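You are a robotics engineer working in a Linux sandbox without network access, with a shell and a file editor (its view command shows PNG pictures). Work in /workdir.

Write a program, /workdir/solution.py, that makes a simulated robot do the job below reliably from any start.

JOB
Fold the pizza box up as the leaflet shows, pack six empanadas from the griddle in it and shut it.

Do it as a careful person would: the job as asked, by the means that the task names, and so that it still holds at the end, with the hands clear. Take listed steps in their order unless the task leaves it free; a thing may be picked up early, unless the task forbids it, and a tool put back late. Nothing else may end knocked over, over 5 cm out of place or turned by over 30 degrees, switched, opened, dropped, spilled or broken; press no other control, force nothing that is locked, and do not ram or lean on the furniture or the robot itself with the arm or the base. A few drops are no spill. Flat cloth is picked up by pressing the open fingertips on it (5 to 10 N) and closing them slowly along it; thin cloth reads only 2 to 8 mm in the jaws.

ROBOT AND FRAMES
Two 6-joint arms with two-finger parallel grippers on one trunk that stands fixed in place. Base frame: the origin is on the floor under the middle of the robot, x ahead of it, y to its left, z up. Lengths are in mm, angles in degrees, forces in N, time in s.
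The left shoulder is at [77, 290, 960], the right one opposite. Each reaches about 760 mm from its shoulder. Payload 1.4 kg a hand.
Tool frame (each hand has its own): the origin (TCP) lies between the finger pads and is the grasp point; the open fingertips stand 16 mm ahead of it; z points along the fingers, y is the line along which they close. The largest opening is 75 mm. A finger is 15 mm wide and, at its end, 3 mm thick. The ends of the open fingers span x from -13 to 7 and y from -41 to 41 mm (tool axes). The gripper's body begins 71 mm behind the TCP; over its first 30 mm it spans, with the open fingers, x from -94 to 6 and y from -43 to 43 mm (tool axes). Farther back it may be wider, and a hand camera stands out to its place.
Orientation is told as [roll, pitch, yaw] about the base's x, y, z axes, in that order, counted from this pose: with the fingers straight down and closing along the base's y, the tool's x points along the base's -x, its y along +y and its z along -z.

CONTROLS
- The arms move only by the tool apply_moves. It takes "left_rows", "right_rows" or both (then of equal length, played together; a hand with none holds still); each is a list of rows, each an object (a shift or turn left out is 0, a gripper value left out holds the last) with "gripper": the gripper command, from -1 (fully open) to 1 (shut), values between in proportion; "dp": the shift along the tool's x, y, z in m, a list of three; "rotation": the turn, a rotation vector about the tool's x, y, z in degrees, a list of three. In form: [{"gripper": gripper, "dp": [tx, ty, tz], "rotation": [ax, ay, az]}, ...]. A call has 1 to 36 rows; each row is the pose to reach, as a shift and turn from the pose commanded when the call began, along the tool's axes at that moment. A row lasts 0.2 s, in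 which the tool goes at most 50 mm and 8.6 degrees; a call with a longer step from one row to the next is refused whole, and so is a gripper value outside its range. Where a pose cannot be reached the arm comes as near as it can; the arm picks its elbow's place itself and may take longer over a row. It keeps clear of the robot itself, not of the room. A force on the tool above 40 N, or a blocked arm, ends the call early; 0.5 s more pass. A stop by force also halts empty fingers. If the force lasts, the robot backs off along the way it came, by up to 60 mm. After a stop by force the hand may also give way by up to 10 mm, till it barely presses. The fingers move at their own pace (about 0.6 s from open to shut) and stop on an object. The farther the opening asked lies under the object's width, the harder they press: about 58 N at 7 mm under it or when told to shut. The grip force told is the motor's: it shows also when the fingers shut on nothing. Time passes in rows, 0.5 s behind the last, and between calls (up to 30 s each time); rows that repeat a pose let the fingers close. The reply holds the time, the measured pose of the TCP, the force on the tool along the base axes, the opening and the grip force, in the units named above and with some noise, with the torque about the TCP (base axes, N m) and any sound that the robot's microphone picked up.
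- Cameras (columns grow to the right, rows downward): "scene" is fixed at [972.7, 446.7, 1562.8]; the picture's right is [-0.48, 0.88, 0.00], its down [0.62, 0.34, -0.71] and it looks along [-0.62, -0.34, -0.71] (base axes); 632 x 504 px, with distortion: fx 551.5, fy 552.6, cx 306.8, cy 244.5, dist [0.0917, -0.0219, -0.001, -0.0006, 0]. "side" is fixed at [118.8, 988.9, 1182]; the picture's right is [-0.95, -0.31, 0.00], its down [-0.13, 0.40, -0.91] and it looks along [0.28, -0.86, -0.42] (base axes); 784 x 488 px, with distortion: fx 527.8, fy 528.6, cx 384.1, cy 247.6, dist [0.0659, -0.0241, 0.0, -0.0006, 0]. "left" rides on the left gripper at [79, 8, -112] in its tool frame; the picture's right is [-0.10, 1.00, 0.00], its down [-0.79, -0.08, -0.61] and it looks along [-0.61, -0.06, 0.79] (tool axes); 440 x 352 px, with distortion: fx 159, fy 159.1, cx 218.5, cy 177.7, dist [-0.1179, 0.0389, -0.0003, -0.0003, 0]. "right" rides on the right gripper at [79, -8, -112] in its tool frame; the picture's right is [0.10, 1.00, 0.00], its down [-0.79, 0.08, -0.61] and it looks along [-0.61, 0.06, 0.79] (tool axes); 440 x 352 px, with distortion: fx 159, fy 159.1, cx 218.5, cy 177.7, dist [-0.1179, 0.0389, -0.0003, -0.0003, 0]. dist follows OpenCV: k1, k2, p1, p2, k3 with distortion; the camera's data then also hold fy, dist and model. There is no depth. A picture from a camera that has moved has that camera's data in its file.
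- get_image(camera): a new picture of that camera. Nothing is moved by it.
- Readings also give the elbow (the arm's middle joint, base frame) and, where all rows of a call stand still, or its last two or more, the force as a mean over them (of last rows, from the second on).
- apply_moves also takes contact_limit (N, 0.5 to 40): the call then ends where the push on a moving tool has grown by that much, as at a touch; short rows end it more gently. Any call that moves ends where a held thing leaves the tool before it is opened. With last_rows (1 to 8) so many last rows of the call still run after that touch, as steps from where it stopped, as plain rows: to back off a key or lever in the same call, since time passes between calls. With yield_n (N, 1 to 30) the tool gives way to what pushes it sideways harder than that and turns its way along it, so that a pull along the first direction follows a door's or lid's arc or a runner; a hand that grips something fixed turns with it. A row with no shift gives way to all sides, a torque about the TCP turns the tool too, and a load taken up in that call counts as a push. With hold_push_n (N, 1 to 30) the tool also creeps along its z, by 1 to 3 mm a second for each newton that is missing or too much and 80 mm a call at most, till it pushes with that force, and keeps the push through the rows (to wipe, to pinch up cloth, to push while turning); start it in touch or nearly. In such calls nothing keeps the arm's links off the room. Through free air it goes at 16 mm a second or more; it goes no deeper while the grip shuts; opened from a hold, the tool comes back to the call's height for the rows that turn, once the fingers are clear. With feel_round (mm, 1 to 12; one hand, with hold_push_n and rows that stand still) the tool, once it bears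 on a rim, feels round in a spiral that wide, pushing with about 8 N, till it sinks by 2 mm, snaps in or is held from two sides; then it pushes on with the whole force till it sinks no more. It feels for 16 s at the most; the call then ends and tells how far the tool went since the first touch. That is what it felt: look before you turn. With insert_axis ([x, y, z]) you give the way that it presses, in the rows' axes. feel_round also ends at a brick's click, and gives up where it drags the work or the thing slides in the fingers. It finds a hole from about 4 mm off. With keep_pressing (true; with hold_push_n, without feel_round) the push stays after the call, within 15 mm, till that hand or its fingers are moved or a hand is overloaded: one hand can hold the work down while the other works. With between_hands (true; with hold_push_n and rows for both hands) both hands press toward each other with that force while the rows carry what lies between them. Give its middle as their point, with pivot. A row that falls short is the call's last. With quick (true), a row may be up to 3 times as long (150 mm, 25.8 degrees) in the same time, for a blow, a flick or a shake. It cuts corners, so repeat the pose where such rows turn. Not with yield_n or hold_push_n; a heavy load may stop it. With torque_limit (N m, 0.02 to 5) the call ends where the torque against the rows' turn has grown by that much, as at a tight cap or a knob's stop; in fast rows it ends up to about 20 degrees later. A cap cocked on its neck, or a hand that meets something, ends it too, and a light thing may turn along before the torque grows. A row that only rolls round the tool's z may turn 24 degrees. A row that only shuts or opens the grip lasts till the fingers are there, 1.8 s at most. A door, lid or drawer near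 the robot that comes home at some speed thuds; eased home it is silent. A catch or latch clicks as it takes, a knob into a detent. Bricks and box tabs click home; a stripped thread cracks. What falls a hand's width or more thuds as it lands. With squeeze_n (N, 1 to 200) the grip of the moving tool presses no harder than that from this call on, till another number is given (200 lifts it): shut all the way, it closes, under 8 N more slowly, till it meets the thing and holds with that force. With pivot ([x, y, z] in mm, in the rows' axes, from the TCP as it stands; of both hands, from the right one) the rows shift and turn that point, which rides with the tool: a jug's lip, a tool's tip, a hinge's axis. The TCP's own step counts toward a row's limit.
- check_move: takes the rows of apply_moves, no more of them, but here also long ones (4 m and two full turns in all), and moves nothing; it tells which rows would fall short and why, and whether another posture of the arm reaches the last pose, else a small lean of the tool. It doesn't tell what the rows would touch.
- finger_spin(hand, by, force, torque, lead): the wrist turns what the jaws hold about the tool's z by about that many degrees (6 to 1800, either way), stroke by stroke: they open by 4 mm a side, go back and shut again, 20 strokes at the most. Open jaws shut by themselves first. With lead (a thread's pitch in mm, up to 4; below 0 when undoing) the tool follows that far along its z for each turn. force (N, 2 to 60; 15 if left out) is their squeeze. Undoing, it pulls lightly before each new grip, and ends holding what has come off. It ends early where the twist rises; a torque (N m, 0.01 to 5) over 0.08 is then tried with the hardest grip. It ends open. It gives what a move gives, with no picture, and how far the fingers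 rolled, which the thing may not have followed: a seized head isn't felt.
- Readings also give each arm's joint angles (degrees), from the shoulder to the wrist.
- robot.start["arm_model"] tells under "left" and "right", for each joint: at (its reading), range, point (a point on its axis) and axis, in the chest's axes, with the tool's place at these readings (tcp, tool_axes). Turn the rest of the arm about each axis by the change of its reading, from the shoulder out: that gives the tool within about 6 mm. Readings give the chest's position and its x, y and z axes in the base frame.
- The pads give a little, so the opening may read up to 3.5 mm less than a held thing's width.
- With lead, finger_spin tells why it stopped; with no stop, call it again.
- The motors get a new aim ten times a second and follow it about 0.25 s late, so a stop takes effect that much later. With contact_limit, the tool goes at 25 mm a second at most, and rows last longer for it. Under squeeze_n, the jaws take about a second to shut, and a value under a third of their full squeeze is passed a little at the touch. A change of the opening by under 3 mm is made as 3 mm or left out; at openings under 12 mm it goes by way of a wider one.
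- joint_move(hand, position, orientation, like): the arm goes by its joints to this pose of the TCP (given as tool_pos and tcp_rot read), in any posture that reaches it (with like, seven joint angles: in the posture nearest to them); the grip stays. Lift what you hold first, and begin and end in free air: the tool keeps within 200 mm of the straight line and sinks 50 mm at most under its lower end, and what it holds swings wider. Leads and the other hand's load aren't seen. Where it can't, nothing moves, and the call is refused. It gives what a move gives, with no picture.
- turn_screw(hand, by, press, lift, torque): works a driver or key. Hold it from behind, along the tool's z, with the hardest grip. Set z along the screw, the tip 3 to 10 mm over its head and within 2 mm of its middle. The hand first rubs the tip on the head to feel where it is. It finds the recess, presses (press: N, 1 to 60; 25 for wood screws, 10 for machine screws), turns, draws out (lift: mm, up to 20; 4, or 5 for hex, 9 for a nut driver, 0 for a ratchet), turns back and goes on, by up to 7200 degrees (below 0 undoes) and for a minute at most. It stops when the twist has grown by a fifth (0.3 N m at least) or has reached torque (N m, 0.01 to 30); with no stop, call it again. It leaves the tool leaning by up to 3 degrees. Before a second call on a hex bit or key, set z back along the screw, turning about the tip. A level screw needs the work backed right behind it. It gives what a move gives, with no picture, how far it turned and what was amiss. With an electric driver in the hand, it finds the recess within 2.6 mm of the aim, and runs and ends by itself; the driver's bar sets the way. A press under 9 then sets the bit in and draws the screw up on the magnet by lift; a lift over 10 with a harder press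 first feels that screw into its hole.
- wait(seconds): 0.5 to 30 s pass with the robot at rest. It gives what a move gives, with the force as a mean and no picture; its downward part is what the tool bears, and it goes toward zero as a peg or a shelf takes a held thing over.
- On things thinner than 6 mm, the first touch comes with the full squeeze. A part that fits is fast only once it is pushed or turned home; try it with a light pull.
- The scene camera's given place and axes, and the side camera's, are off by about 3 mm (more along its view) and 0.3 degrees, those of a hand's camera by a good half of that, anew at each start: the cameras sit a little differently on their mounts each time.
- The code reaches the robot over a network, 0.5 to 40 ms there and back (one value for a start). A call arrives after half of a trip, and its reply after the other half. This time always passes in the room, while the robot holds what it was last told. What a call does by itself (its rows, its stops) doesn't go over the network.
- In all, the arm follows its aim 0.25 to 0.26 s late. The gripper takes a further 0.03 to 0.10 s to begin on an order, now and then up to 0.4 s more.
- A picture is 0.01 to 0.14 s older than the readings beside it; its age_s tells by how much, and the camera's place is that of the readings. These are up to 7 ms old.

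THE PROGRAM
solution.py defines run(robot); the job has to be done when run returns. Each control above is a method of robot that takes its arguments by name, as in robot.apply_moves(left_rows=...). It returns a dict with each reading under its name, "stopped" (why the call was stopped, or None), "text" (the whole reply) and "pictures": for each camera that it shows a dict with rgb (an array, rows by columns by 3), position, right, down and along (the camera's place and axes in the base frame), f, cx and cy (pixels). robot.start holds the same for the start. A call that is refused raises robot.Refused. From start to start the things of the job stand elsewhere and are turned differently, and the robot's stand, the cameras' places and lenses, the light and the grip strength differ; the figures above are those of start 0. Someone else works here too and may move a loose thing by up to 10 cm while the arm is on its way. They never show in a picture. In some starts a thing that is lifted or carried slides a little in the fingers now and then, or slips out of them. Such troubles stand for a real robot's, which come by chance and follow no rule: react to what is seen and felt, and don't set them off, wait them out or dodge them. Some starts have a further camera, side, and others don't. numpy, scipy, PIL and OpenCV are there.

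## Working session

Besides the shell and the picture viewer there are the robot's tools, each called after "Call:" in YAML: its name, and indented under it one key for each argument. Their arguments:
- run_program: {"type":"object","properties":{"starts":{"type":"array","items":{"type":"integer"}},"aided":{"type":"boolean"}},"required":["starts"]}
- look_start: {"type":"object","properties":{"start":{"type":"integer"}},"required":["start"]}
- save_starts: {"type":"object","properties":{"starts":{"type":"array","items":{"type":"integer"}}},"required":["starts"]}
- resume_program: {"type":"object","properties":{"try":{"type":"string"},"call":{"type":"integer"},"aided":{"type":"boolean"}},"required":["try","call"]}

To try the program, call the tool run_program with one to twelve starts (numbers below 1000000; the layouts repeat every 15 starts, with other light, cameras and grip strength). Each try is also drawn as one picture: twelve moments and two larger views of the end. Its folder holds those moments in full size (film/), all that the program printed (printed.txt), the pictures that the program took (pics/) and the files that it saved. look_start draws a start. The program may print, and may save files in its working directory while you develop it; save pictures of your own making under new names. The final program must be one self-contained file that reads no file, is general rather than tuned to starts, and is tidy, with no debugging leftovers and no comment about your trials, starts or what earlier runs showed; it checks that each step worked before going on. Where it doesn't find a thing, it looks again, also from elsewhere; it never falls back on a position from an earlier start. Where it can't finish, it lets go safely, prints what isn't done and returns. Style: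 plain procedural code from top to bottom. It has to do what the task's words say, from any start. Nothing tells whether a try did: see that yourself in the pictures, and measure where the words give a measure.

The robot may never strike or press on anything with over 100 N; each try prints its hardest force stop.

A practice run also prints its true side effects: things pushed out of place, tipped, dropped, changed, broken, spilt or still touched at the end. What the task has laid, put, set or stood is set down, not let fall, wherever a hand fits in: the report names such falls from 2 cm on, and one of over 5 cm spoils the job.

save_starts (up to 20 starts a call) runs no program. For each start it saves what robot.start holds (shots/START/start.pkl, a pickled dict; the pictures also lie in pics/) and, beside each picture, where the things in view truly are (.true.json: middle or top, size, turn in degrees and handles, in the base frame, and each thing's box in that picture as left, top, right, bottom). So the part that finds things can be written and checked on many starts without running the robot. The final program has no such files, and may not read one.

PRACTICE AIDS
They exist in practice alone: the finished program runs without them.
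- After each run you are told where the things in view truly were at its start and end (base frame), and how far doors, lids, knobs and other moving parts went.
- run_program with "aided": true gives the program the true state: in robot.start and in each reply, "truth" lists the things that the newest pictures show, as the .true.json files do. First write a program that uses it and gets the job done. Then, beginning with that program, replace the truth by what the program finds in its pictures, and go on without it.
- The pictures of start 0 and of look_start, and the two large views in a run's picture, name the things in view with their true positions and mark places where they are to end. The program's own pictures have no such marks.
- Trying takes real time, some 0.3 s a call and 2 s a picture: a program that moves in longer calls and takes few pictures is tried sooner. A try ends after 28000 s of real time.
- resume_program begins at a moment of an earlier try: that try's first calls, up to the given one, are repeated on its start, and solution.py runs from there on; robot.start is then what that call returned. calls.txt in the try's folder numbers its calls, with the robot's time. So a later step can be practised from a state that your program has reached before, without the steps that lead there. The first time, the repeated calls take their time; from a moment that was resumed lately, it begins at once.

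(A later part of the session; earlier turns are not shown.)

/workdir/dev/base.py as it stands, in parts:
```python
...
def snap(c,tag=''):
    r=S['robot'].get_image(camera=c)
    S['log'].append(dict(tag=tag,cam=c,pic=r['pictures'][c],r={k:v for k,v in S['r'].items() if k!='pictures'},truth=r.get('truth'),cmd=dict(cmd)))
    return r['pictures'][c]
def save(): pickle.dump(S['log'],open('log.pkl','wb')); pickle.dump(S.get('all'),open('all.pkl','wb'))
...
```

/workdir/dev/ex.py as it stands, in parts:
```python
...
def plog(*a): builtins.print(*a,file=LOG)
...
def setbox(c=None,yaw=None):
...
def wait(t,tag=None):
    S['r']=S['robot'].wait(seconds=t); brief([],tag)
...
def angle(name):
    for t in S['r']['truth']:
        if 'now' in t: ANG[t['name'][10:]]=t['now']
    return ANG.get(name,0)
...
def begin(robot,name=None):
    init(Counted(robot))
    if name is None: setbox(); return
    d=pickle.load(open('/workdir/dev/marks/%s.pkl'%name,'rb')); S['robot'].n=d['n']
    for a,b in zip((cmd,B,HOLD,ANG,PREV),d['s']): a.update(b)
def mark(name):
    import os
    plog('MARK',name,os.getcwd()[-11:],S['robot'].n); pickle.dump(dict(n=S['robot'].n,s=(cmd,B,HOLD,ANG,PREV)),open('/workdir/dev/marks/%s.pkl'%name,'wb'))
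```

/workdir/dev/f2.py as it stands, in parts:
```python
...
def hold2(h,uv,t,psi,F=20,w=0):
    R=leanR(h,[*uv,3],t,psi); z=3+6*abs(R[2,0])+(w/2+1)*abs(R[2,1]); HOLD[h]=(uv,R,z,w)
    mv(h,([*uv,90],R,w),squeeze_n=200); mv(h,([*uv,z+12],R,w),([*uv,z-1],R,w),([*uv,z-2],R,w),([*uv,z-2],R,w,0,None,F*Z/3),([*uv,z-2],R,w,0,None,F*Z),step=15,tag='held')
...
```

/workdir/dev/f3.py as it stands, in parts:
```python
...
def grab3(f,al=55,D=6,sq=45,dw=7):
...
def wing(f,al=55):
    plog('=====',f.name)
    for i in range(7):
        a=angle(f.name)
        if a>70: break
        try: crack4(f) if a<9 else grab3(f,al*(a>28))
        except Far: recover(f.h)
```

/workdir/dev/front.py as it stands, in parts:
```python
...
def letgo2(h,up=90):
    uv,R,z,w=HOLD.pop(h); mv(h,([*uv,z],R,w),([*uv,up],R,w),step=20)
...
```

View /workdir/dev/out/a.png

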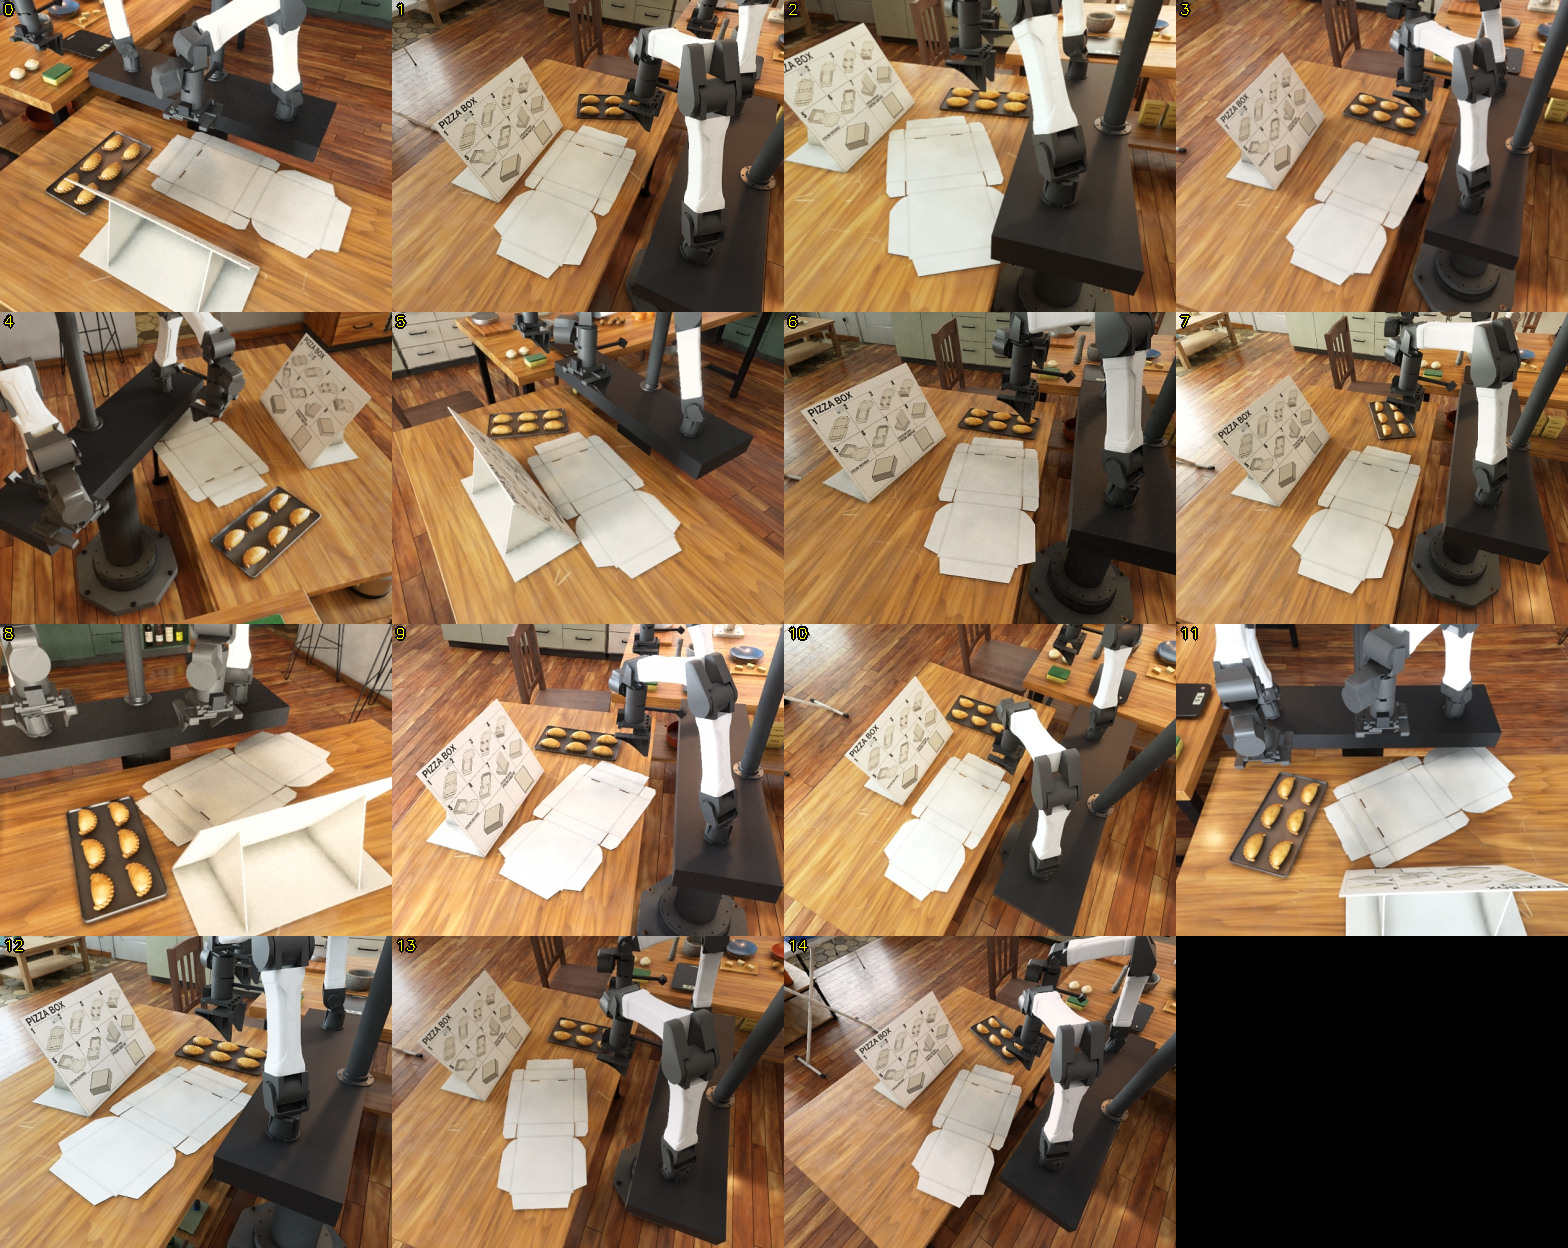

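```bash
cd /workdir; grep -n "" runs/066_start6/calls.txt | sed -n '262,275p' | cut -c1-150; cat >> dev/f3.py <<'E'
def shove(x,y,yaw,h='left',su=1,v=60):
    P=np.array([101.5*su,v,28.]); R=ori(-90)
    mv(h,(P+[0,0,70],R,40),squeeze_n=30); mv(h,(P,R,40),*[(P,R,3,0,1)]*5,tag='grip')
    d=(np.array([x,y,740])-B['c'])@B['R']; a=yaw-np.degrees(np.arctan2(B['R'][1,0],B['R'][0,0]))
    P=d+rz(a)@P; R=rz(a)@R
    mv(h,(P,R,3,0,1),*[(P,R,3,0,1)]*2,*[(P,R,40)]*3,(P+[0,0,80],R,40),step=15,tag='moved'); snap(h); wait(.5,'shoved'); setbox()
def empanadas(): return [t for t in S['r']['truth'] if t['name']=='empanada']
def pack1(e,uv,p=-30,sq=4):
    h='right'; yaw=np.degrees(np.arctan2(B['R'][1,0],B['R'][0,0])); c=(np.array(e['centre'])-B['c'])@B['R']; a=(e['yaw']-yaw+90)%180-90
    R=ori(a,0,p); o=rz(a)@[4,0,0]; P=np.array([c[0],c[1],10.])+o
    mv(h,(P+[0,0,90],R,62),squeeze_n=sq); snap(h); mv(h,(P,R,62),step=15,tag='down'); mv(h,(P,R,0,0,1),tag='shut'); mv(h,(P,R,0,0,1),tag='shut2')
    mv(h,(P+[0,0,90],R,0,0,1),step=20,tag='up'); snap(h); w=S['r'][h+'_gripper_width']
    R=ori(0,0,p); P=np.array([uv[0]+4,uv[1],10.])
    mv(h,(P+[0,0,90],R,0,0,1),tag='over'); snap(h); mv(h,(P,R,0,0,1),step=12,tag='set'); mv(h,*[(P,R,w+10)]*3,(P+[0,0,90],R,w+10),step=15,tag='off'); snap(h)
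    plog([(((np.array(t['centre'])-B['c'])@B['R']).round().tolist(),t['yaw'],t['tilt']) for t in empanadas() if t['centre'][1]>-50])
E
cat > solution.py <<'E'
import sys; sys.path.insert(0,'/workdir/dev')
from f3 import *
def run(robot):
    begin(robot,'wings'); h='left'
    try:
        mv(h,([0,150,120],ori(-90),40)); shove(410,200,5)
        mv(h,([-97,250,110],ori(-90),60)); wing(FL['LW']); mv(h,([0,200,120],ori(-90),40)); shove(380,60,0); mv(h,([0,300,200],ori(0),40)); snap('scene'); snap('side'); wait(.5); mark('wings2')
        E=sorted([dict(centre=[x,y,757],yaw=a) for x,y,a in((358,-203,-6),(460,-205,5),(359,-125,3),(563,-207,-3),(462,-127,-4),(565,-129,4))],key=lambda e:e['centre'][0])
        for e,uv in zip(E,[(u,v) for v in(56,4,-48) for u in(44,-44)]): pack1(e,uv)
        mark('packed')
    except Far: pass
    save()
E
./dry
```

```text
262:262 479.6 s apply_moves
263:263 481.0 s apply_moves
264:264 484.1 s apply_moves
265:265 486.3 s apply_moves
266:266 486.4 s get_image
267:267 493.9 s wait
268:268 496.1 s apply_moves
269:269 497.6 s apply_moves
270:270 497.7 s get_image
271:271 498.7 s wait
272:272 501.9 s apply_moves
273:273 502.8 s apply_moves
274:274 504.6 s apply_moves
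275:275 506.5 s apply_moves
MARGIN right [ 48.  56. 100.] [ 60.4  76.5  13.8  69.6 112.3  48.3]
dry end: MARGIN right [ 48.  56. 100.] [ 60.4  76.5  13.8  69.6 112.3  48.3]
```

Call:
resume_program:
  try: "066_start6"
  call: 308
  aided: true

```text
start 6: the program ran to its end; ended at 620 s after 51 calls; force stops 0; side effects: none; picture: runs/067_start6/film.png
truly, at the start (base frame, mm): pizza box middle [408.0, 156.0, 741.0], turned 8.0 degrees; empanada middle [358.0, -203.0, 757.0], turned -6.0 degrees; pizza box inside top [408.0, 158.0, 743.0], turned 8.0 degrees; empanada middle [460.0, -205.0, 757.0], turned 5.0 degrees; empanada middle [359.0, -125.0, 757.0], turned 3.0 degrees; empanada middle [563.0, -207.0, 757.0], turned -3.0 degrees; empanada middle [462.0, -127.0, 757.0], turned -4.0 degrees; empanada middle [565.0, -129.0, 757.0], turned 4.0 degrees; pizza box left side middle [283.0, 138.0, 741.0], turned to 0.0 degrees (shut 90.0, open 0.0); pizza box left front ear middle [301.0, 12.0, 741.0], turned to -0.0 degrees (shut 90.0, open 0.0); pizza box front wall middle [427.0, 30.0, 741.0], turned to -0.0 degrees (shut 90.0, open 0.0); pizza box wall top middle [431.0, 2.0, 741.0], turned to -0.0 degrees (shut 90.0, open 0.0); pizza box inner wall middle [435.0, -27.0, 741.0], turned to 0.0 degrees (shut 90.0, open 0.0); pizza box left back ear middle [265.0, 263.0, 741.0], turned to 0.0 degrees (shut 90.0, open 0.0); pizza box back wall middle [390.0, 282.0, 741.0], turned to -0.0 degrees (shut 90.0, open 0.0); griddle middle [461.0, -168.0, 745.0], turned -91.0 degrees
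truly, at the end (base frame, mm): pizza box middle [469.0, 200.0, 742.0], turned -5.0 degrees; empanada middle [358.0, -203.0, 757.0], turned -6.0 degrees; pizza box inside top [470.0, 202.0, 743.0], turned -5.0 degrees; empanada middle [460.0, -205.0, 757.0], turned 5.0 degrees; empanada middle [359.0, -125.0, 757.0], turned 3.0 degrees; empanada middle [563.0, -207.0, 757.0], turned -3.0 degrees; empanada middle [462.0, -127.0, 757.0], turned -4.0 degrees; empanada middle [565.0, -129.0, 757.0], turned 4.0 degrees; pizza box lid middle [493.0, 449.0, 741.0], turned to 0.0 degrees (shut 90.0, open 0.0); pizza box back wall middle [481.0, 327.0, 742.0], turned to -0.0 degrees (shut 90.0, open 0.0); pizza box right lid wing middle [591.0, 443.0, 762.0], turned to 84.7 degrees (shut 90.0, open 0.0); pizza box right back ear middle [554.0, 300.0, 767.0], turned to 73.1 degrees (shut 90.0, open 0.0); pizza box left back ear middle [405.0, 311.0, 767.0], turned to 77.9 degrees (shut 90.0, open 0.0); pizza box left lid wing middle [383.0, 462.0, 757.0], turned to 49.4 degrees (shut 90.0, open 0.0); pizza box lid flap middle [502.0, 547.0, 763.0], turned to 84.4 degrees (shut 90.0, open 0.0); griddle middle [461.0, -168.0, 745.0], turned -91.0 degrees
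truly, parts that move: pizza box left side turns from 90 (shut) to 0 (open) degrees: 0 at the start, 0 to 89.2 on the way, 89.2 at the end; pizza box left front ear turns from 90 (shut) to 0 (open) degrees: -0 at the start, -0 to 89.6 on the way, 89.6 at the end; pizza box front wall turns from 90 (shut) to 0 (open) degrees: -0 at the start, -0 to 89.7 on the way, 89.4 at the end; pizza box wall top turns from 90 (shut) to 0 (open) degrees: -0 at the start, -0 to 90.2 on the way, 90.2 at the end; pizza box inner wall turns from 90 (shut) to 0 (open) degrees: 0 at the start, 0 to 101.9 on the way, 89 at the end; pizza box left back ear turns from 90 (shut) to 0 (open) degrees: 0 at the start, 0 to 78.5 on the way, 77.9 at the end; pizza box back wall turns from 90 (shut) to 0 (open) degrees: -0 at the start, -0.1 to 0.5 on the way, -0 at the end; pizza box right side turns from 90 (shut) to 0 (open) degrees: 88.6 at the start, 88.6 to 89.3 on the way, 89.3 at the end
```

```bash
cd /workdir; ./lg 90 170
```

```text
/workdir/runs/067_start6/
grip: l [100  59  29] F[-3  1 -1] w2/32.1 FW=89
moved: l [126  80 102][167  79 101] F[-12   4  -1] w40/0.2 box=408,197,742/5/0
shoved: 
===== left lid wing
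--- crack4 left lid wing 18 4 13 36 3 16
land: l [-153  250    0][-86 250   2] F[-1  0 -8] w67/0.0 
close: l [-141  248   -2][-86 248   1] F[  6  -3 -21] w55/16.2 
crack: l [-117  249   16][-86 249   2] F[ -5  -3 -11] w33/0.1 box=409,196,742/5/0 LW=14
rest: 
--- grab3 left lid wing 13.7 9.420878426887223
in: l [-148  252    1][-79 252   3] F[-2  1 -3] w69/0.1 
th90: l [-95 251  33][-91 251  33] F[-6 -2 -3] w4/34.8 box=425,197,742/5/0 LW=73 lid flap=84
rest: box=428,196,742/3/0 LW=39
--- grab3 left lid wing 38.9 26
in: l [-140  253    2][-85 253   3] F[-4 -2 -3] w55/0.1 
th90: l [-101  252   13] F[ 1 -2 -1] w2/51.7 box=427,198,742/3/0 LW=90
MARGIN left [-85. 255.  15.] [-14.3  70.7  62.7  97.8  99.4 -96.8]
recovered: box=434,195,742/2/0 LW=44
--- grab3 left lid wing 44.2 26
in: l [-134  254    8][-85 254   9] F[ 0  1 -3] w49/0.0 
th90: l [-95 252  21] F[-1  2 -3] w2/57.8 box=439,197,743/2/1 LW=88
MARGIN left [-86. 255.  16.] [-14.   64.7  69.2  90.2  99.3 -98.8]
recovered: box=444,196,742/0/0 LW=46
--- grab3 left lid wing 46.5 26
in: l [-134  256   11][-86 256  11] F[ 0 -1 -4] w47/0.0 
th90: l [-98 255  20] F[ 2 -1 -3] w2/57.8 box=446,198,743/0/1 LW=88
MARGIN left [-86. 255.  16.] [-13.5  68.5  61.2  94.2 100.2 -99.8]
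recovered: box=451,197,742/-2/0 LW=48
--- grab3 left lid wing 47.9 26
in: l [-133  255   11][-86 255  11] F[-2  0 -3] w47/0.0 
th90: l [-95 255  19] F[-3 -2 -2] w2/46.1 box=456,201,743/-2/1 LW=88
MARGIN left [-86. 255.  16.] [ -13.2   72.2   53.6   98.   101.1 -100.8]
recovered: box=461,199,742/-4/0 LW=49
--- grab3 left lid wing 48.9 26
in: l [-130  257   14][-87 257  14] F[-2 -2 -4] w44/0.1 
th90: l [-96 256  22] F[ 4  0 -4] w2/58.1 box=465,202,743/-4/1 LW=88
MARGIN left [-88. 255.  17.] [ -13.4   67.2   58.8   90.5  100.8 -103.7]
recovered: box=469,200,742/-5/0 LW=49
MARGIN left [102.  60.  98.] [ 10.4  75.3  13.8  93.7  90.8 -84.5]
```

```bash
cd /workdir; sed -n '309,332p' runs/067_start6/calls.txt | tr '\n' ';'; cat >> dev/f3.py <<'E'
def squeeze(f,top=160,a=56,r=35,D=10,dw=6,rmax=32,sq=14):
    "inner tip stands on the panel, outer finger folds the flap over"
    h,O,o,L=f.h,f.O,f.o,f.L; t0=angle(f.name); plog('--- squeeze',f.name,t0)
    def geom(t,a):
        T=np.array([r*cos(t)+1.5*sin(t)+a,r*sin(t)-1.5*cos(t)-1.5]); E=np.array([L*cos(t)+1.5*sin(t)+a,L*sin(t)-1.5*cos(t)-1.5])
        rho=min(np.degrees(np.arctan2(T[1],T[0])),rmax,max(0,t-45)*.7); c=np.array([cos(rho),sin(rho)])
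        return rho,max(E@c,T@c)
    a=min(a,75-6-L*cos(t0)); rho,w=geom(t0,a); P=f.P(-a,3); plog('a',a)
    mv(h,(P+[0,0,67],O(rho),75,-o),squeeze_n=sq)
    mv(h,(P+[0,0,10],O(rho),75,-o),(P-[0,0,1],O(rho),75,-o),(P-[0,0,1],O(rho),75,-o,None,D*Z),step=15,tag='land')
    way=[]
    for t in np.linspace(t0,top,16):
        rho,w=geom(t,a); N=-f.d*sin(t)-Z*cos(t); F=N*5*min(1,(t-t0)/30)
        way.append((P,O(rho),min(w,75),-o,None,D*Z-F*[1,1,0],F))
    for k in range(0,16,4): mv(h,*way[k:k+4],tag='%d'%np.linspace(t0,top,16)[k+3],turn=8.5)
    snap(h); wait(dw,'dwell')
    mv(h,*[(*w[:5],D*Z) for w in way[-2:4:-2]],(P,O(20),75,-o,None,D*Z),(P,O(20),75,-o),(P+[0,0,75],O(10),75,-o),turn=8.5); snap(h); wait(.5,'rest'); setbox()
E
cat > solution.py <<'E'
import sys; sys.path.insert(0,'/workdir/dev')
from f3 import *
def run(robot):
    begin(robot); S['robot'].n=328; h='left'; f=FL['LW']; angle('')
    try:
        for i in range(3):
            if angle(f.name)<80: squeeze(f)
        mark('wings3')
    except Far: pass
    save()
E
```

```text
309 542.6 s apply_moves;310 544.1 s apply_moves;311 548.1 s apply_moves;312 551.9 s apply_moves;313 551.9 s get_image;314 553.0 s wait;315 555.5 s apply_moves;316 556.5 s apply_moves;317 558.5 s apply_moves;318 559.9 s apply_moves;319 563.6 s apply_moves;320 565.4 s apply_moves;321 565.4 s get_image;322 566.5 s wait;323 567.7 s apply_moves;324 569.3 s apply_moves;325 572.3 s apply_moves;326 573.8 s apply_moves;327 573.9 s get_image;328 574.9 s wait;329 575.8 s apply_moves;330 577.4 s apply_moves;331 580.4 s apply_moves;332 582.6 s apply_moves;
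```

Call:
resume_program:
  try: "067_start6"
  call: 328
  aided: true

```text
start 6: the program ran to its end; ended at 631 s after 33 calls; force stops 0; side effects: none; picture: runs/068_start6/film.png
truly, at the start (base frame, mm): pizza box middle [408.0, 156.0, 741.0], turned 8.0 degrees; empanada middle [358.0, -203.0, 757.0], turned -6.0 degrees; pizza box inside top [408.0, 158.0, 743.0], turned 8.0 degrees; empanada middle [460.0, -205.0, 757.0], turned 5.0 degrees; empanada middle [359.0, -125.0, 757.0], turned 3.0 degrees; empanada middle [563.0, -207.0, 757.0], turned -3.0 degrees; empanada middle [462.0, -127.0, 757.0], turned -4.0 degrees; empanada middle [565.0, -129.0, 757.0], turned 4.0 degrees; pizza box left side middle [283.0, 138.0, 741.0], turned to 0.0 degrees (shut 90.0, open 0.0); pizza box left front ear middle [301.0, 12.0, 741.0], turned to -0.0 degrees (shut 90.0, open 0.0); pizza box front wall middle [427.0, 30.0, 741.0], turned to -0.0 degrees (shut 90.0, open 0.0); pizza box wall top middle [431.0, 2.0, 741.0], turned to -0.0 degrees (shut 90.0, open 0.0); pizza box inner wall middle [435.0, -27.0, 741.0], turned to 0.0 degrees (shut 90.0, open 0.0); pizza box left back ear middle [265.0, 263.0, 741.0], turned to 0.0 degrees (shut 90.0, open 0.0); pizza box back wall middle [390.0, 282.0, 741.0], turned to -0.0 degrees (shut 90.0, open 0.0); griddle middle [461.0, -168.0, 745.0], turned -91.0 degrees
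truly, at the end (base frame, mm): pizza box middle [453.0, 179.0, 742.0], turned -6.0 degrees; empanada middle [358.0, -203.0, 757.0], turned -6.0 degrees; pizza box inside top [453.0, 180.0, 743.0], turned -6.0 degrees; empanada middle [460.0, -205.0, 757.0], turned 5.0 degrees; empanada middle [359.0, -125.0, 757.0], turned 3.0 degrees; empanada middle [563.0, -207.0, 757.0], turned -3.0 degrees; empanada middle [462.0, -127.0, 757.0], turned -4.0 degrees; empanada middle [565.0, -129.0, 757.0], turned 4.0 degrees; pizza box left lid wing middle [369.0, 442.0, 754.0], turned to 38.9 degrees (shut 90.0, open 0.0); pizza box lid middle [480.0, 427.0, 741.0], turned to 0.0 degrees (shut 90.0, open 0.0); pizza box lid flap middle [491.0, 524.0, 763.0], turned to 84.4 degrees (shut 90.0, open 0.0); pizza box left back ear middle [391.0, 290.0, 767.0], turned to 77.9 degrees (shut 90.0, open 0.0); pizza box back wall middle [467.0, 305.0, 742.0], turned to -0.0 degrees (shut 90.0, open 0.0); griddle middle [461.0, -168.0, 745.0], turned -91.0 degrees; pizza box right lid wing middle [579.0, 419.0, 762.0], turned to 84.7 degrees (shut 90.0, open 0.0); pizza box right back ear middle [539.0, 276.0, 767.0], turned to 73.1 degrees (shut 90.0, open 0.0)
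truly, parts that move: pizza box left side turns from 90 (shut) to 0 (open) degrees: 0 at the start, 0 to 89.2 on the way, 89.2 at the end; pizza box left front ear turns from 90 (shut) to 0 (open) degrees: -0 at the start, -0 to -0 on the way, -0 at the end; pizza box front wall turns from 90 (shut) to 0 (open) degrees: -0 at the start, -0 to 89.4 on the way, 89.4 at the end; pizza box wall top turns from 90 (shut) to 0 (open) degrees: -0 at the start, -0 to 90.2 on the way, 90.2 at the end; pizza box inner wall turns from 90 (shut) to 0 (open) degrees: 0 at the start, 0 to 89 on the way, 89 at the end; pizza box left back ear turns from 90 (shut) to 0 (open) degrees: 0 at the start, 0 to 77.9 on the way, 77.9 at the end; pizza box back wall turns from 90 (shut) to 0 (open) degrees: -0 at the start, -0 to -0 on the way, -0 at the end; pizza box left lid wing turns from 90 (shut) to 0 (open) degrees: 0 at the start, 0 to 73.4 on the way, 38.9 at the end
```

```bash
cd /workdir; ./lg 90 170
```

```text
/workdir/runs/068_start6/
--- squeeze left lid wing 38.9
a 34.757301464855075
land: l [-142  252    3][-67 252   2] F[ -1   0 -12] w75/0.1 box=428,196,742/3/0 LW=39 lid flap=84 LBE=78 RW=85 RBE=73
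63: l [-130  252   17][-69 252   2] F[ 6  1 -9] w63/0.1 LW=52
95: l [-113  252   31][-70 252   2] F[ 14   3 -12] w52/0.1 box=432,195,742/2/0 LW=61
127: l [-106  252   25][-75 251   3] F[ 12   1 -15] w38/12.6 box=437,191,742/0/0 LW=50
160: l [-104  252   26][-74 251   3] F[ 10   1 -16] w38/12.2 LW=52
dwell: 
rest: LW=39
--- squeeze left lid wing 38.9
a 34.757301464855075
land: l [-142  251    3][-67 251   2] F[  0   2 -11] w75/0.0 
63: l [-131  251   17][-70 251   2] F[ 7  2 -9] w63/0.0 LW=51
95: l [-113  252   30][-71 251   2] F[ 17   4 -12] w50/0.0 box=441,189,742/-1/0 LW=59
127: l [-106  251   25][-75 251   2] F[ 21   4 -15] w39/13.5 box=445,185,742/-3/0 LW=50
160: l [-105  251   26][-74 251   2] F[  4   0 -16] w38/14.0 LW=52
dwell: 
rest: LW=39
--- squeeze left lid wing 38.9
a 34.757301464855075
land: l [-142  251    3][-67 251   1] F[ -1   1 -11] w75/0.1 
63: l [-131  251   17][-70 251   2] F[ 7  2 -9] w63/0.0 LW=50
95: l [-113  251   30][-71 251   2] F[ 12   3 -11] w50/0.2 box=449,183,742/-4/0 LW=59
127: l [-106  251   25][-74 251   3] F[  3   0 -13] w39/12.4 box=453,179,742/-6/0 LW=50
160: l [-104  251   25][-74 251   2] F[  4  -1 -16] w39/12.2 LW=52
dwell: 
rest: LW=39
MARK wings3 /068_start6 361
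```

```bash
cd /workdir; cat > solution.py <<'E'
import sys; sys.path.insert(0,'/workdir/dev')
from f3 import *
def run(robot):
    begin(robot); S['robot'].n=328; h='left'; f=FL['LW']; angle('')
    try:
        grab3(f,36)
        mv(h,([0,200,120],ori(-90),40)); shove(380,60,0,su=-1); mv(h,([0,300,200],ori(0),40)); snap('scene'); snap('side'); wait(.5); mark('wings2')
        E=sorted([dict(centre=[x,y,757],yaw=a) for x,y,a in((358,-203,-6),(460,-205,5),(359,-125,3),(563,-207,-3),(462,-127,-4),(565,-129,4))],key=lambda e:e['centre'][0])
        for e,uv in zip(E,[(u,v) for v in(56,4,-48) for u in(44,-44)]): pack1(e,uv)
        mark('packed')
    except Far: pass
    save()
E
```

```text
(no output)
```

Call:
resume_program:
  try: "067_start6"
  call: 328
  aided: true

```text
start 6: the program ran to its end; ended at 709 s after 92 calls; force stops 0; side effects: wj empanada2 broken; picture: runs/069_start6/film.png
truly, at the start (base frame, mm): pizza box middle [408.0, 156.0, 741.0], turned 8.0 degrees; empanada middle [358.0, -203.0, 757.0], turned -6.0 degrees; pizza box inside top [408.0, 158.0, 743.0], turned 8.0 degrees; empanada middle [460.0, -205.0, 757.0], turned 5.0 degrees; empanada middle [359.0, -125.0, 757.0], turned 3.0 degrees; empanada middle [563.0, -207.0, 757.0], turned -3.0 degrees; empanada middle [462.0, -127.0, 757.0], turned -4.0 degrees; empanada middle [565.0, -129.0, 757.0], turned 4.0 degrees; pizza box left side middle [283.0, 138.0, 741.0], turned to 0.0 degrees (shut 90.0, open 0.0); pizza box left front ear middle [301.0, 12.0, 741.0], turned to -0.0 degrees (shut 90.0, open 0.0); pizza box front wall middle [427.0, 30.0, 741.0], turned to -0.0 degrees (shut 90.0, open 0.0); pizza box wall top middle [431.0, 2.0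, 741.0], turned to -0.0 degrees (shut 90.0, open 0.0); pizza box inner wall middle [435.0, -27.0, 741.0], turned to 0.0 degrees (shut 90.0, open 0.0); pizza box left back ear middle [265.0, 263.0, 741.0], turned to 0.0 degrees (shut 90.0, open 0.0); pizza box back wall middle [390.0, 282.0, 741.0], turned to -0.0 degrees (shut 90.0, open 0.0); griddle middle [461.0, -168.0, 745.0], turned -91.0 degrees
truly, at the end (base frame, mm): pizza box middle [386.0, 66.0, 741.0], turned 1.0 degrees; empanada middle [426.0, 121.0, 756.0], turned 0.0 degrees; pizza box inside top [386.0, 67.0, 743.0], turned 1.0 degrees; empanada middle [341.0, 123.0, 756.0], turned 1.0 degrees; empanada middle [429.0, 70.0, 756.0], turned 1.0 degrees; empanada middle [342.0, 70.0, 756.0], turned 0.0 degrees; empanada middle [428.0, 19.0, 756.0], turned 1.0 degrees; empanada middle [342.0, 18.0, 756.0], turned 0.0 degrees; pizza box wall top middle [387.0, -33.0, 793.0], turned to 90.2 degrees (shut 90.0, open 0.0); pizza box inner wall middle [387.0, -29.0, 767.0], turned to 89.0 degrees (shut 90.0, open 0.0); pizza box front wall middle [387.0, -36.0, 767.0], turned to 89.4 degrees (shut 90.0, open 0.0); pizza box left side middle [284.0, 65.0, 767.0], turned to 89.7 degrees (shut 90.0, open 0.0); pizza box left back ear middle [311.0, 169.0, 767.0], turned to 77.9 degrees (shut 90.0, open 0.0); pizza box right side middle [488.0, 67.0, 767.0], turned to 89.2 degrees (shut 90.0, open 0.0); pizza box lid flap middle [382.0, 413.0, 763.0], turned to 84.5 degrees (shut 90.0, open 0.0); pizza box back wall middle [385.0, 193.0, 741.0], turned to 0.0 degrees (shut 90.0, open 0.0)
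truly, parts that move: pizza box left side turns from 90 (shut) to 0 (open) degrees: 0 at the start, 0 to 89.7 on the way, 89.7 at the end; pizza box left front ear turns from 90 (shut) to 0 (open) degrees: -0 at the start, -0 to -0 on the way, -0 at the end; pizza box front wall turns from 90 (shut) to 0 (open) degrees: -0 at the start, -0 to 89.4 on the way, 89.4 at the end; pizza box wall top turns from 90 (shut) to 0 (open) degrees: -0 at the start, -0 to 90.2 on the way, 90.2 at the end; pizza box inner wall turns from 90 (shut) to 0 (open) degrees: 0 at the start, 0 to 89 on the way, 89 at the end; pizza box left back ear turns from 90 (shut) to 0 (open) degrees: 0 at the start, 0 to 77.9 on the way, 77.9 at the end; pizza box back wall turns from 90 (shut) to 0 (open) degrees: -0 at the start, -0 to 0.1 on the way, 0 at the end; pizza box left lid wing turns from 90 (shut) to 0 (open) degrees: 38.9 at the start, 38.9 to 122.8 on the way, 71.8 at the end
```

```bash
cd /workdir; ./lg 90 200
```

```text
/workdir/runs/069_start6/
--- grab3 left lid wing 38.9 26
in: l [-139  255    4][-84 255   6] F[-1  0 -5] w55/0.1 box=428,196,742/3/0 LW=39 lid flap=84 LBE=78 RW=85 RBE=73
th90: l [-102  253   13] F[ 5  0 -1] w2/44.1 box=428,198,742/4/0 LW=89 LID=-1
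rolled: l [-79 256  12] F[ 8  1 -4] w2/44.6 box=442,201,742/4/0 LW=123 LID=0
dwell: 
back: l [-99 253  17] F[-2  1  0] w2/44.5 box=430,196,743/3/1 LW=89
rest: box=429,196,742/3/0 LW=72
grip: l [-101   61   30] F[-5  2 -1] w2/30.3 box=432,196,742/3/0 LS=90 IW=89 WT=90 FW=89
moved: l [-174  -63  105][-133  -66  105] F[-3  4  1] w40/0.0 box=386,66,742/1/0
shoved: 
MARK wings2 /069_start6 348
down: r [ -27 -299   12][ -20 -237   13] F[-3  0 -2] w63/0.1 
shut: r [ -27 -289   11][ -23 -250   12] F[ 0  1 -1] w39/8.9 
shut2: r [ -27 -288   11][ -23 -252   12] F[ 0  2 -1] w36/6.5 
up: r [ -31 -288   97][ -27 -252   96] F[-1  0  2] w36/6.4 
over: r [ 50  36 103][ 50  72 103] F[-11 -14  -5] w36/5.7 RS=89
set: r [49 39 12][48 74 12] F[-5 -6 -1] w36/6.6 
off: r [45 31 92][45 77 92] F[30 43 13] w46/0.1 box=386,66,741/1/0
[([40.0, 55.0, 16.0], 0.0, 0)]
down: r [ -22 -220   12][ -24 -159   13] F[ 0  0 -2] w62/0.1 
shut: r [ -23 -210   10][ -25 -170   10] F[0 0 0] w40/4.0 
shut2: r [ -23 -210   10][ -25 -170   10] F[0 0 0] w40/3.4 
up: r [ -26 -212   96][ -28 -172   96] F[1 1 3] w40/3.3 
over: r [-40  30 101][-40  71 101] F[11 25  5] w40/4.0 
set: r [-39  35  12][-39  76  12] F[-3 -3 -1] w40/3.5 
off: r [-40  28  93][-40  78  93] F[1 5 3] w51/0.1 
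[([40.0, 55.0, 16.0], 0.0, 0), ([-45.0, 55.0, 16.0], 0.0, 0)]
down: r [  79 -303   14][  74 -240   14] F[ 1  0 -3] w62/0.1 
shut: r [  76 -292   11][  73 -251   11] F[ 3  1 -2] w41/2.1 
shut2: r [  76 -292   11][  73 -251   11] F[ 3  1 -2] w41/2.4 
up: r [  72 -293   93][  69 -252   93] F[5 1 4] w41/2.4 
over: r [ 47 -18  99][47 23 99] F[4 7 2] w41/2.7 
set: r [ 47 -17  13][47 24 13] F[ 1  1 -1] w41/2.8 
off: r [ 47 -22  95][46 29 94] F[-2 -3  1] w51/0.1 
[([40.0, 55.0, 16.0], 0.0, 0), ([-45.0, 55.0, 16.0], 0.0, 0), ([43.0, 4.0, 16.0], 1.0, 0)]
down: r [  78 -224   13][  83 -162   13] F[-4 -2 -1] w62/0.1 
shut: r [  78 -214   10][  81 -174   10] F[-1  0  0] w41/3.3 
shut2: r [  78 -214   10][  81 -174   10] F[-1  0  0] w41/3.9 
up: r [  74 -216   94][  77 -176   94] F[1 1 3] w41/3.1 
over: r [-40 -18  99][-40  22  99] F[0 3 0] w41/3.5 
set: r [-38 -16  11][-38  24  11] F[-3 -2  0] w41/4.0 
off: r [-40 -24  93][-40  26  93] F[2 6 4] w51/0.1 
[([40.0, 55.0, 16.0], 0.0, 0), ([-45.0, 58.0, 16.0], 1.0, 0), ([43.0, 4.0, 16.0], 1.0, 0), ([-44.0, 5.0, 16.0], 0.0, 0)]
down: r [ 178 -306   15][ 182 -244   15] F[-3 -1 -2] w62/0.1 
shut: r [ 179 -295   14][ 182 -255   14] F[ 0  0 -1] w40/4.2 
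shut2: r [ 179 -295   14][ 182 -255   14] F[ 0  0 -1] w40/3.9 
up: r [ 174 -297   93][ 177 -256   93] F[0 0 2] w40/3.9 
over: r [ 48 -68  98][ 48 -28  98] F[-4 -3  0] w40/4.0 
set: r [ 48 -67  12][ 48 -27  12] F[-7 -7 -1] w40/4.0 
off: r [ 48 -73  96][ 47 -22  96] F[-2 -1  1] w50/0.0 
[([40.0, 55.0, 16.0], 0.0, 0), ([-45.0, 58.0, 16.0], 1.0, 0), ([43.0, 4.0, 16.0], 1.0, 0), ([-44.0, 5.0, 16.0], 0.0, 0), ([41.0, -47.0, 16.0], 1.0, 0)]
down: r [ 185 -226   16][ 181 -164   16] F[-5 -2 -2] w62/0.0 
shut: r [ 184 -215   15][ 182 -174   15] F[-3 -1 -2] w41/2.7 
shut2: r [ 184 -215   15][ 182 -174   15] F[-3 -1 -2] w41/2.5 
up: r [ 178 -217   94][ 176 -176   94] F[1 0 1] w41/2.8 
over: r [-40 -69  99][-40 -29  99] F[-5 -5 -1] w41/2.9 
set: r [-39 -68  13][-39 -27  14] F[ 0  2 -2] w41/2.3 
off: r [-41 -74  97][-41 -23  97] F[-1 -1  1] w51/0.0 
[([40.0, 55.0, 16.0], 0.0, 0), ([-45.0, 58.0, 16.0], 1.0, 0), ([43.0, 4.0, 16.0], 1.0, 0), ([-44.0, 5.0, 16.0], 0.0, 0), ([41.0, -47.0, 16.0], 1.0, 0), ([-45.0, -47.0, 16.0], 0.0, 0)]
MARK packed /069_start6 420
```

```bash
cd /workdir
cat >> dev/f3.py <<'E'
def lidpt(b,l,s,n=0,u=0):
    "point s along the lid, n off its outer face"
    t=b+l; return np.array([u,101.5+52.5*cos(b)+s*cos(t)+n*sin(t),1.5+52.5*sin(b)+s*sin(t)-n*cos(t)])
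def liftlid(top=55,u=0):
    h='left'; P=lambda t: lidpt(t*.75,t*.25,192,-20,u)
    mv(h,(P(0)+[0,0,80],ori(0),40),squeeze_n=25); mv(h,(P(0),ori(0),40),*[(P(0),ori(0),3,0,1)]*5,tag='grip')
    ts=np.linspace(0,top,9); way=[(P(t),ori(0,t*.9),3,0,1,1.2*np.array([0,-sin(t),cos(t)])) for t in ts]
    for k in(1,5): mv(h,*way[k:k+4],tag='%d'%ts[k+3],step=25); snap('side'); wait(.5,'')
    wait(5,'dwell')
    mv(h,*[w[:5] for w in way[7:4:-1]],tag='back'); a=way[5]
    mv(h,*[(a[0],a[1],50)]*3,(a[0]-a[1][:,2]*50,a[1],50),(a[0]+[0,0,80],ori(0),50),step=20); snap('side'); wait(.5,'rest')
E
cat > solution.py <<'E'
import sys; sys.path.insert(0,'/workdir/dev')
from f3 import *
def run(robot):
    begin(robot,'packed'); h='left'
    try:
        mv('right',([-60,-350,200],ori(0),75))
        liftlid(); mark('lifted')
    except Far: pass
    save()
E
./dry
```

```text
MARGIN left [  0. 235. 205.] [ 20.2  38.3  73.5  93.6 136.4  30.5]
dry end: MARGIN left [  0. 235. 205.] [ 20.2  38.3  73.5  93.6 136.4  30.5]
```

Call:
resume_program:
  try: "069_start6"
  call: 420
  aided: true

```text
start 6: the program ran to its end; ended at 722 s after 6 calls; force stops 0; side effects: wj empanada2 broken; wj empanada5 broken; wj box flap is still touched; wj empanada5 was dropped, not set down; empanada was let fall 7 cm into its place; picture: runs/070_start6/film.png
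truly, at the start (base frame, mm): pizza box middle [408.0, 156.0, 741.0], turned 8.0 degrees; empanada middle [358.0, -203.0, 757.0], turned -6.0 degrees; pizza box inside top [408.0, 158.0, 743.0], turned 8.0 degrees; empanada middle [460.0, -205.0, 757.0], turned 5.0 degrees; empanada middle [359.0, -125.0, 757.0], turned 3.0 degrees; empanada middle [563.0, -207.0, 757.0], turned -3.0 degrees; empanada middle [462.0, -127.0, 757.0], turned -4.0 degrees; empanada middle [565.0, -129.0, 757.0], turned 4.0 degrees; pizza box left side middle [283.0, 138.0, 741.0], turned to 0.0 degrees (shut 90.0, open 0.0); pizza box left front ear middle [301.0, 12.0, 741.0], turned to -0.0 degrees (shut 90.0, open 0.0); pizza box front wall middle [427.0, 30.0, 741.0], turned to -0.0 degrees (shut 90.0, open 0.0); pizza box wall top middle [431.0, 2.0, 741.0], turned to -0.0 degrees (shut 90.0, open 0.0); pizza box inner wall middle [435.0, -27.0, 741.0], turned to 0.0 degrees (shut 90.0, open 0.0); pizza box left back ear middle [265.0, 263.0, 741.0], turned to 0.0 degrees (shut 90.0, open 0.0); pizza box back wall middle [390.0, 282.0, 741.0], turned to -0.0 degrees (shut 90.0, open 0.0); griddle middle [461.0, -168.0, 745.0], turned -91.0 degrees
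truly, at the end (base frame, mm): pizza box middle [386.0, 65.0, 745.0], turned 1.0 degrees; empanada middle [425.0, 121.0, 761.0], turned 1.0 degrees; pizza box inside top [386.0, 67.0, 746.0], turned 1.0 degrees; empanada middle [340.0, 120.0, 761.0], turned 1.0 degrees; empanada middle [428.0, 70.0, 760.0], turned 0.0 degrees; empanada middle [341.0, 69.0, 760.0], turned 1.0 degrees; empanada middle [430.0, 19.0, 758.0], turned 1.0 degrees; empanada middle [572.0, -51.0, 757.0], turned 13.0 degrees; pizza box lid flap middle [382.0, 379.0, 865.0], turned to 88.3 degrees (shut 90.0, open 0.0); pizza box lid middle [383.0, 302.0, 803.0], turned to 14.2 degrees (shut 90.0, open 0.0); pizza box right lid wing middle [482.0, 298.0, 822.0], turned to 84.9 degrees (shut 90.0, open 0.0); pizza box left lid wing middle [280.0, 296.0, 821.0], turned to 71.8 degrees (shut 90.0, open 0.0); pizza box back wall middle [384.0, 192.0, 753.0], turned to 11.0 degrees (shut 90.0, open 0.0); pizza box right back ear middle [459.0, 171.0, 774.0], turned to 73.3 degrees (shut 90.0, open 0.0); pizza box left back ear middle [311.0, 167.0, 773.0], turned to 77.9 degrees (shut 90.0, open 0.0); griddle middle [461.0, -168.0, 745.0], turned -91.0 degrees
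truly, parts that move: pizza box left side turns from 90 (shut) to 0 (open) degrees: 0 at the start, 0 to 89.7 on the way, 89.7 at the end; pizza box left front ear turns from 90 (shut) to 0 (open) degrees: -0 at the start, -0 to -0 on the way, -0 at the end; pizza box front wall turns from 90 (shut) to 0 (open) degrees: -0 at the start, -0 to 89.4 on the way, 89.4 at the end; pizza box wall top turns from 90 (shut) to 0 (open) degrees: -0 at the start, -0 to 90.2 on the way, 90.2 at the end; pizza box inner wall turns from 90 (shut) to 0 (open) degrees: 0 at the start, 0 to 89 on the way, 89 at the end; pizza box left back ear turns from 90 (shut) to 0 (open) degrees: 0 at the start, 0 to 77.9 on the way, 77.9 at the end; pizza box back wall turns from 90 (shut) to 0 (open) degrees: -0 at the start, -0 to 11 on the way, 11 at the end; pizza box left lid wing turns from 90 (shut) to 0 (open) degrees: 38.9 at the start, 38.9 to 122.8 on the way, 71.8 at the end
```

```bash
cd /workdir; ./lg 90 200
```

```text
/workdir/runs/070_start6/
grip: l [  1 344  26] F[ 7  4 -2] w2/25.1 box=386,65,741/1/0 lid flap=90
27: l [  0 309 127] F[2 1 1] w2/24.6 box=386,65,745/1/2 lid flap=88 LID=14 BW=11
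: 
MARGIN left [  0. 235. 205.] [ 20.2  38.3  73.5  93.6 136.4  30.5]
```

```bash
cd /workdir; cat >> dev/f3.py <<'E'
def show(t=''):
    snap('side'); wait(.5,t)
def liftlid(top=50,u=0,p=-20):
    h='left'; P=lambda t: lidpt(t*.55,t*.45,192,-22,u); O=lambda t: ori(0,min(t*.85,40),p)
    mv(h,(P(0)+[0,0,80],O(0),40),squeeze_n=25); mv(h,(P(0),O(0),40),*[(P(0),O(0),3,0,1)]*5,tag='grip')
    ts=np.linspace(0,top,9); way=[(P(t),O(t),3,0,1,1.2*np.array([0,-sin(t),cos(t)])) for t in ts]
    mv(h,*way[1:],tag='top',step=25); show(); wait(4,'dwell')
    mv(h,*[w[:5] for w in way[7:2:-1]],tag='back'); a=way[3]
    mv(h,*[(a[0],a[1],50)]*3,(a[0]-a[1][:,2]*50,a[1],50),(a[0]+[0,0,80],O(0),50),step=20); show('rest')
def raiselid(u=0,p=-20):
    h='left'; b,l=angle('back wall'),angle('lid'); O=lambda lam: ori(0,-lam,p)
    def E(b,l,lam,s=22): return lidpt(b,l,193,2,u)+s*np.array([0,-sin(lam),-cos(lam)])+3*np.array([0,cos(lam),-sin(lam)])
    mv(h,(E(b,l,40)+[0,45,80],O(40),0),squeeze_n=200); mv(h,(E(b,l,40)+[0,30,0],O(40),0),(E(b,l,40)+[0,5,0],O(40),0),tag='behind')
    for a in((20,20,40),(35,25,30),(55,30,10),(75,35,0),(88,42,0)):
        mv(h,(E(*a),O(a[2]),0,0,None,1.5*np.array([0,-1,0])),step=20,tag=str(a)); show()
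E
cat > solution.py <<'E'
import sys; sys.path.insert(0,'/workdir/dev')
from f3 import *
def run(robot):
    begin(robot,'wings2'); h='left'
    try:
        hold2('right',(0,-10),25,50,16)
        liftlid(); mark('lifted'); raiselid(); mark('raised')
    except Far: pass
    save()
E
./dry
```

```text
gap -34 shelf 127 [array([385.,  56., 935.]), array([382.,  58., 760.])]
dry end: : GAP-34 
```

```bash
cd /workdir; sed -i 's/,(75,35,0),(88,42,0)):/,(72,33,0)):/' dev/f3.py; cat >> dev/f3.py <<'E'
def shutlid(u=0,p=0):
    h='left'; R=ori(0,0,p)
    for a in((85,40),(88,55),(88,68),(88,78),(90,86),(90,90)):
        t=sum(a); s=165; F=np.interp(t,[150,180],[1.5,6])*np.array([0,-sin(t),cos(t)])
        mv(h,(lidpt(*a,s,3,u),R,0,0,None,F),step=15,tag=str(a)); show()
    wait(8,'dwell'); snap('scene')
    mv(h,(lidpt(90,90,165,2,u),R,0),(lidpt(90,90,165,100,u),R,0),step=10); show('rest'); wait(5,'later')
E
cat > solution.py <<'E'
import sys; sys.path.insert(0,'/workdir/dev')
from f3 import *
def run(robot):
    begin(robot,'wings2'); h='left'
    try:
        hold2('right',(0,-10),25,50,16)
        liftlid(); mark('lifted'); raiselid(); letgo2('right',100); R=ori(0,30,0)
        mv('right',([0,-140,100],R,0),([0,-125,20],R,0),([0,-106,20],R,0),tag='stop'); mark('raised'); shutlid()
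    except Far: pass
    save()
E
./dry
```

```text
gap -5 shelf 127 [array([383., 143., 969.]), array([382.,  56., 855.])]
gap 11 shelf 130 [array([383., 143., 969.]), array([388., -45., 773.])]
gap 6 shelf 130 [array([389.,   9., 827.]), array([388., -45., 773.])]
gap -3 shelf 130 [array([389.,   8., 815.]), array([388., -45., 773.])]
gap -4 shelf 130 [array([389.,   9., 912.]), array([388., -45., 773.])]
dry end: later: 
```

```bash
cd /workdir; sed -i 's/,(55,30,10),(72,33,0)):/,(55,30,20)):/; s/for a in((85,40),/for a in((72,33),(85,40),/; s/s=165; F/s=150; F/; s/lidpt(90,90,165/lidpt(90,90,150/g' dev/f3.py; sed -i 's/ori(0,30,0)/ori(0,50,-10)/; s/(0,-10),25,50/(0,-25),30,50/' solution.py; ./dry
```

```text
dry end: later: 
```

Call:
resume_program:
  try: "069_start6"
  call: 348
  aided: true

```text
start 6: the program ran to its end; ended at 689 s after 52 calls; force stops 0; side effects: none; picture: runs/071_start6/film.png
truly, at the start (base frame, mm): pizza box middle [408.0, 156.0, 741.0], turned 8.0 degrees; empanada middle [358.0, -203.0, 757.0], turned -6.0 degrees; pizza box inside top [408.0, 158.0, 743.0], turned 8.0 degrees; empanada middle [460.0, -205.0, 757.0], turned 5.0 degrees; empanada middle [359.0, -125.0, 757.0], turned 3.0 degrees; empanada middle [563.0, -207.0, 757.0], turned -3.0 degrees; empanada middle [462.0, -127.0, 757.0], turned -4.0 degrees; empanada middle [565.0, -129.0, 757.0], turned 4.0 degrees; pizza box left side middle [283.0, 138.0, 741.0], turned to 0.0 degrees (shut 90.0, open 0.0); pizza box left front ear middle [301.0, 12.0, 741.0], turned to -0.0 degrees (shut 90.0, open 0.0); pizza box front wall middle [427.0, 30.0, 741.0], turned to -0.0 degrees (shut 90.0, open 0.0); pizza box wall top middle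 [431.0, 2.0, 741.0], turned to -0.0 degrees (shut 90.0, open 0.0); pizza box inner wall middle [435.0, -27.0, 741.0], turned to 0.0 degrees (shut 90.0, open 0.0); pizza box left back ear middle [265.0, 263.0, 741.0], turned to 0.0 degrees (shut 90.0, open 0.0); pizza box back wall middle [390.0, 282.0, 741.0], turned to -0.0 degrees (shut 90.0, open 0.0); griddle middle [461.0, -168.0, 745.0], turned -91.0 degrees
truly, at the end (base frame, mm): pizza box middle [386.0, 65.0, 742.0], turned 1.0 degrees; empanada middle [358.0, -203.0, 757.0], turned -6.0 degrees; pizza box inside top [386.0, 67.0, 743.0], turned 1.0 degrees; empanada middle [460.0, -205.0, 757.0], turned 5.0 degrees; empanada middle [359.0, -125.0, 757.0], turned 3.0 degrees; empanada middle [563.0, -207.0, 757.0], turned -3.0 degrees; empanada middle [462.0, -127.0, 757.0], turned -4.0 degrees; empanada middle [565.0, -129.0, 757.0], turned 4.0 degrees; pizza box front wall middle [387.0, -36.0, 767.0], turned to 89.4 degrees (shut 90.0, open 0.0); pizza box inner wall middle [387.0, -29.0, 767.0], turned to 89.1 degrees (shut 90.0, open 0.0); pizza box wall top middle [387.0, -33.0, 793.0], turned to 90.1 degrees (shut 90.0, open 0.0); griddle middle [461.0, -168.0, 745.0], turned -91.0 degrees; pizza box right side middle [488.0, 66.0, 767.0], turned to 89.2 degrees (shut 90.0, open 0.0); pizza box left side middle [285.0, 64.0, 767.0], turned to 89.7 degrees (shut 90.0, open 0.0); pizza box left back ear middle [311.0, 169.0, 767.0], turned to 77.9 degrees (shut 90.0, open 0.0); pizza box right back ear middle [460.0, 172.0, 767.0], turned to 74.0 degrees (shut 90.0, open 0.0)
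truly, parts that move: pizza box left side turns from 90 (shut) to 0 (open) degrees: 0 at the start, 0 to 89.7 on the way, 89.7 at the end; pizza box left front ear turns from 90 (shut) to 0 (open) degrees: -0 at the start, -0 to -0 on the way, -0 at the end; pizza box front wall turns from 90 (shut) to 0 (open) degrees: -0 at the start, -0 to 89.4 on the way, 89.4 at the end; pizza box wall top turns from 90 (shut) to 0 (open) degrees: -0 at the start, -0 to 90.2 on the way, 90.1 at the end; pizza box inner wall turns from 90 (shut) to 0 (open) degrees: 0 at the start, 0 to 89.1 on the way, 89.1 at the end; pizza box left back ear turns from 90 (shut) to 0 (open) degrees: 0 at the start, 0 to 77.9 on the way, 77.9 at the end; pizza box back wall turns from 90 (shut) to 0 (open) degrees: -0 at the start, -0 to 0.1 on the way, -0 at the end; pizza box left lid wing turns from 90 (shut) to 0 (open) degrees: 38.9 at the start, 38.9 to 122.8 on the way, 71.8 at the end
```

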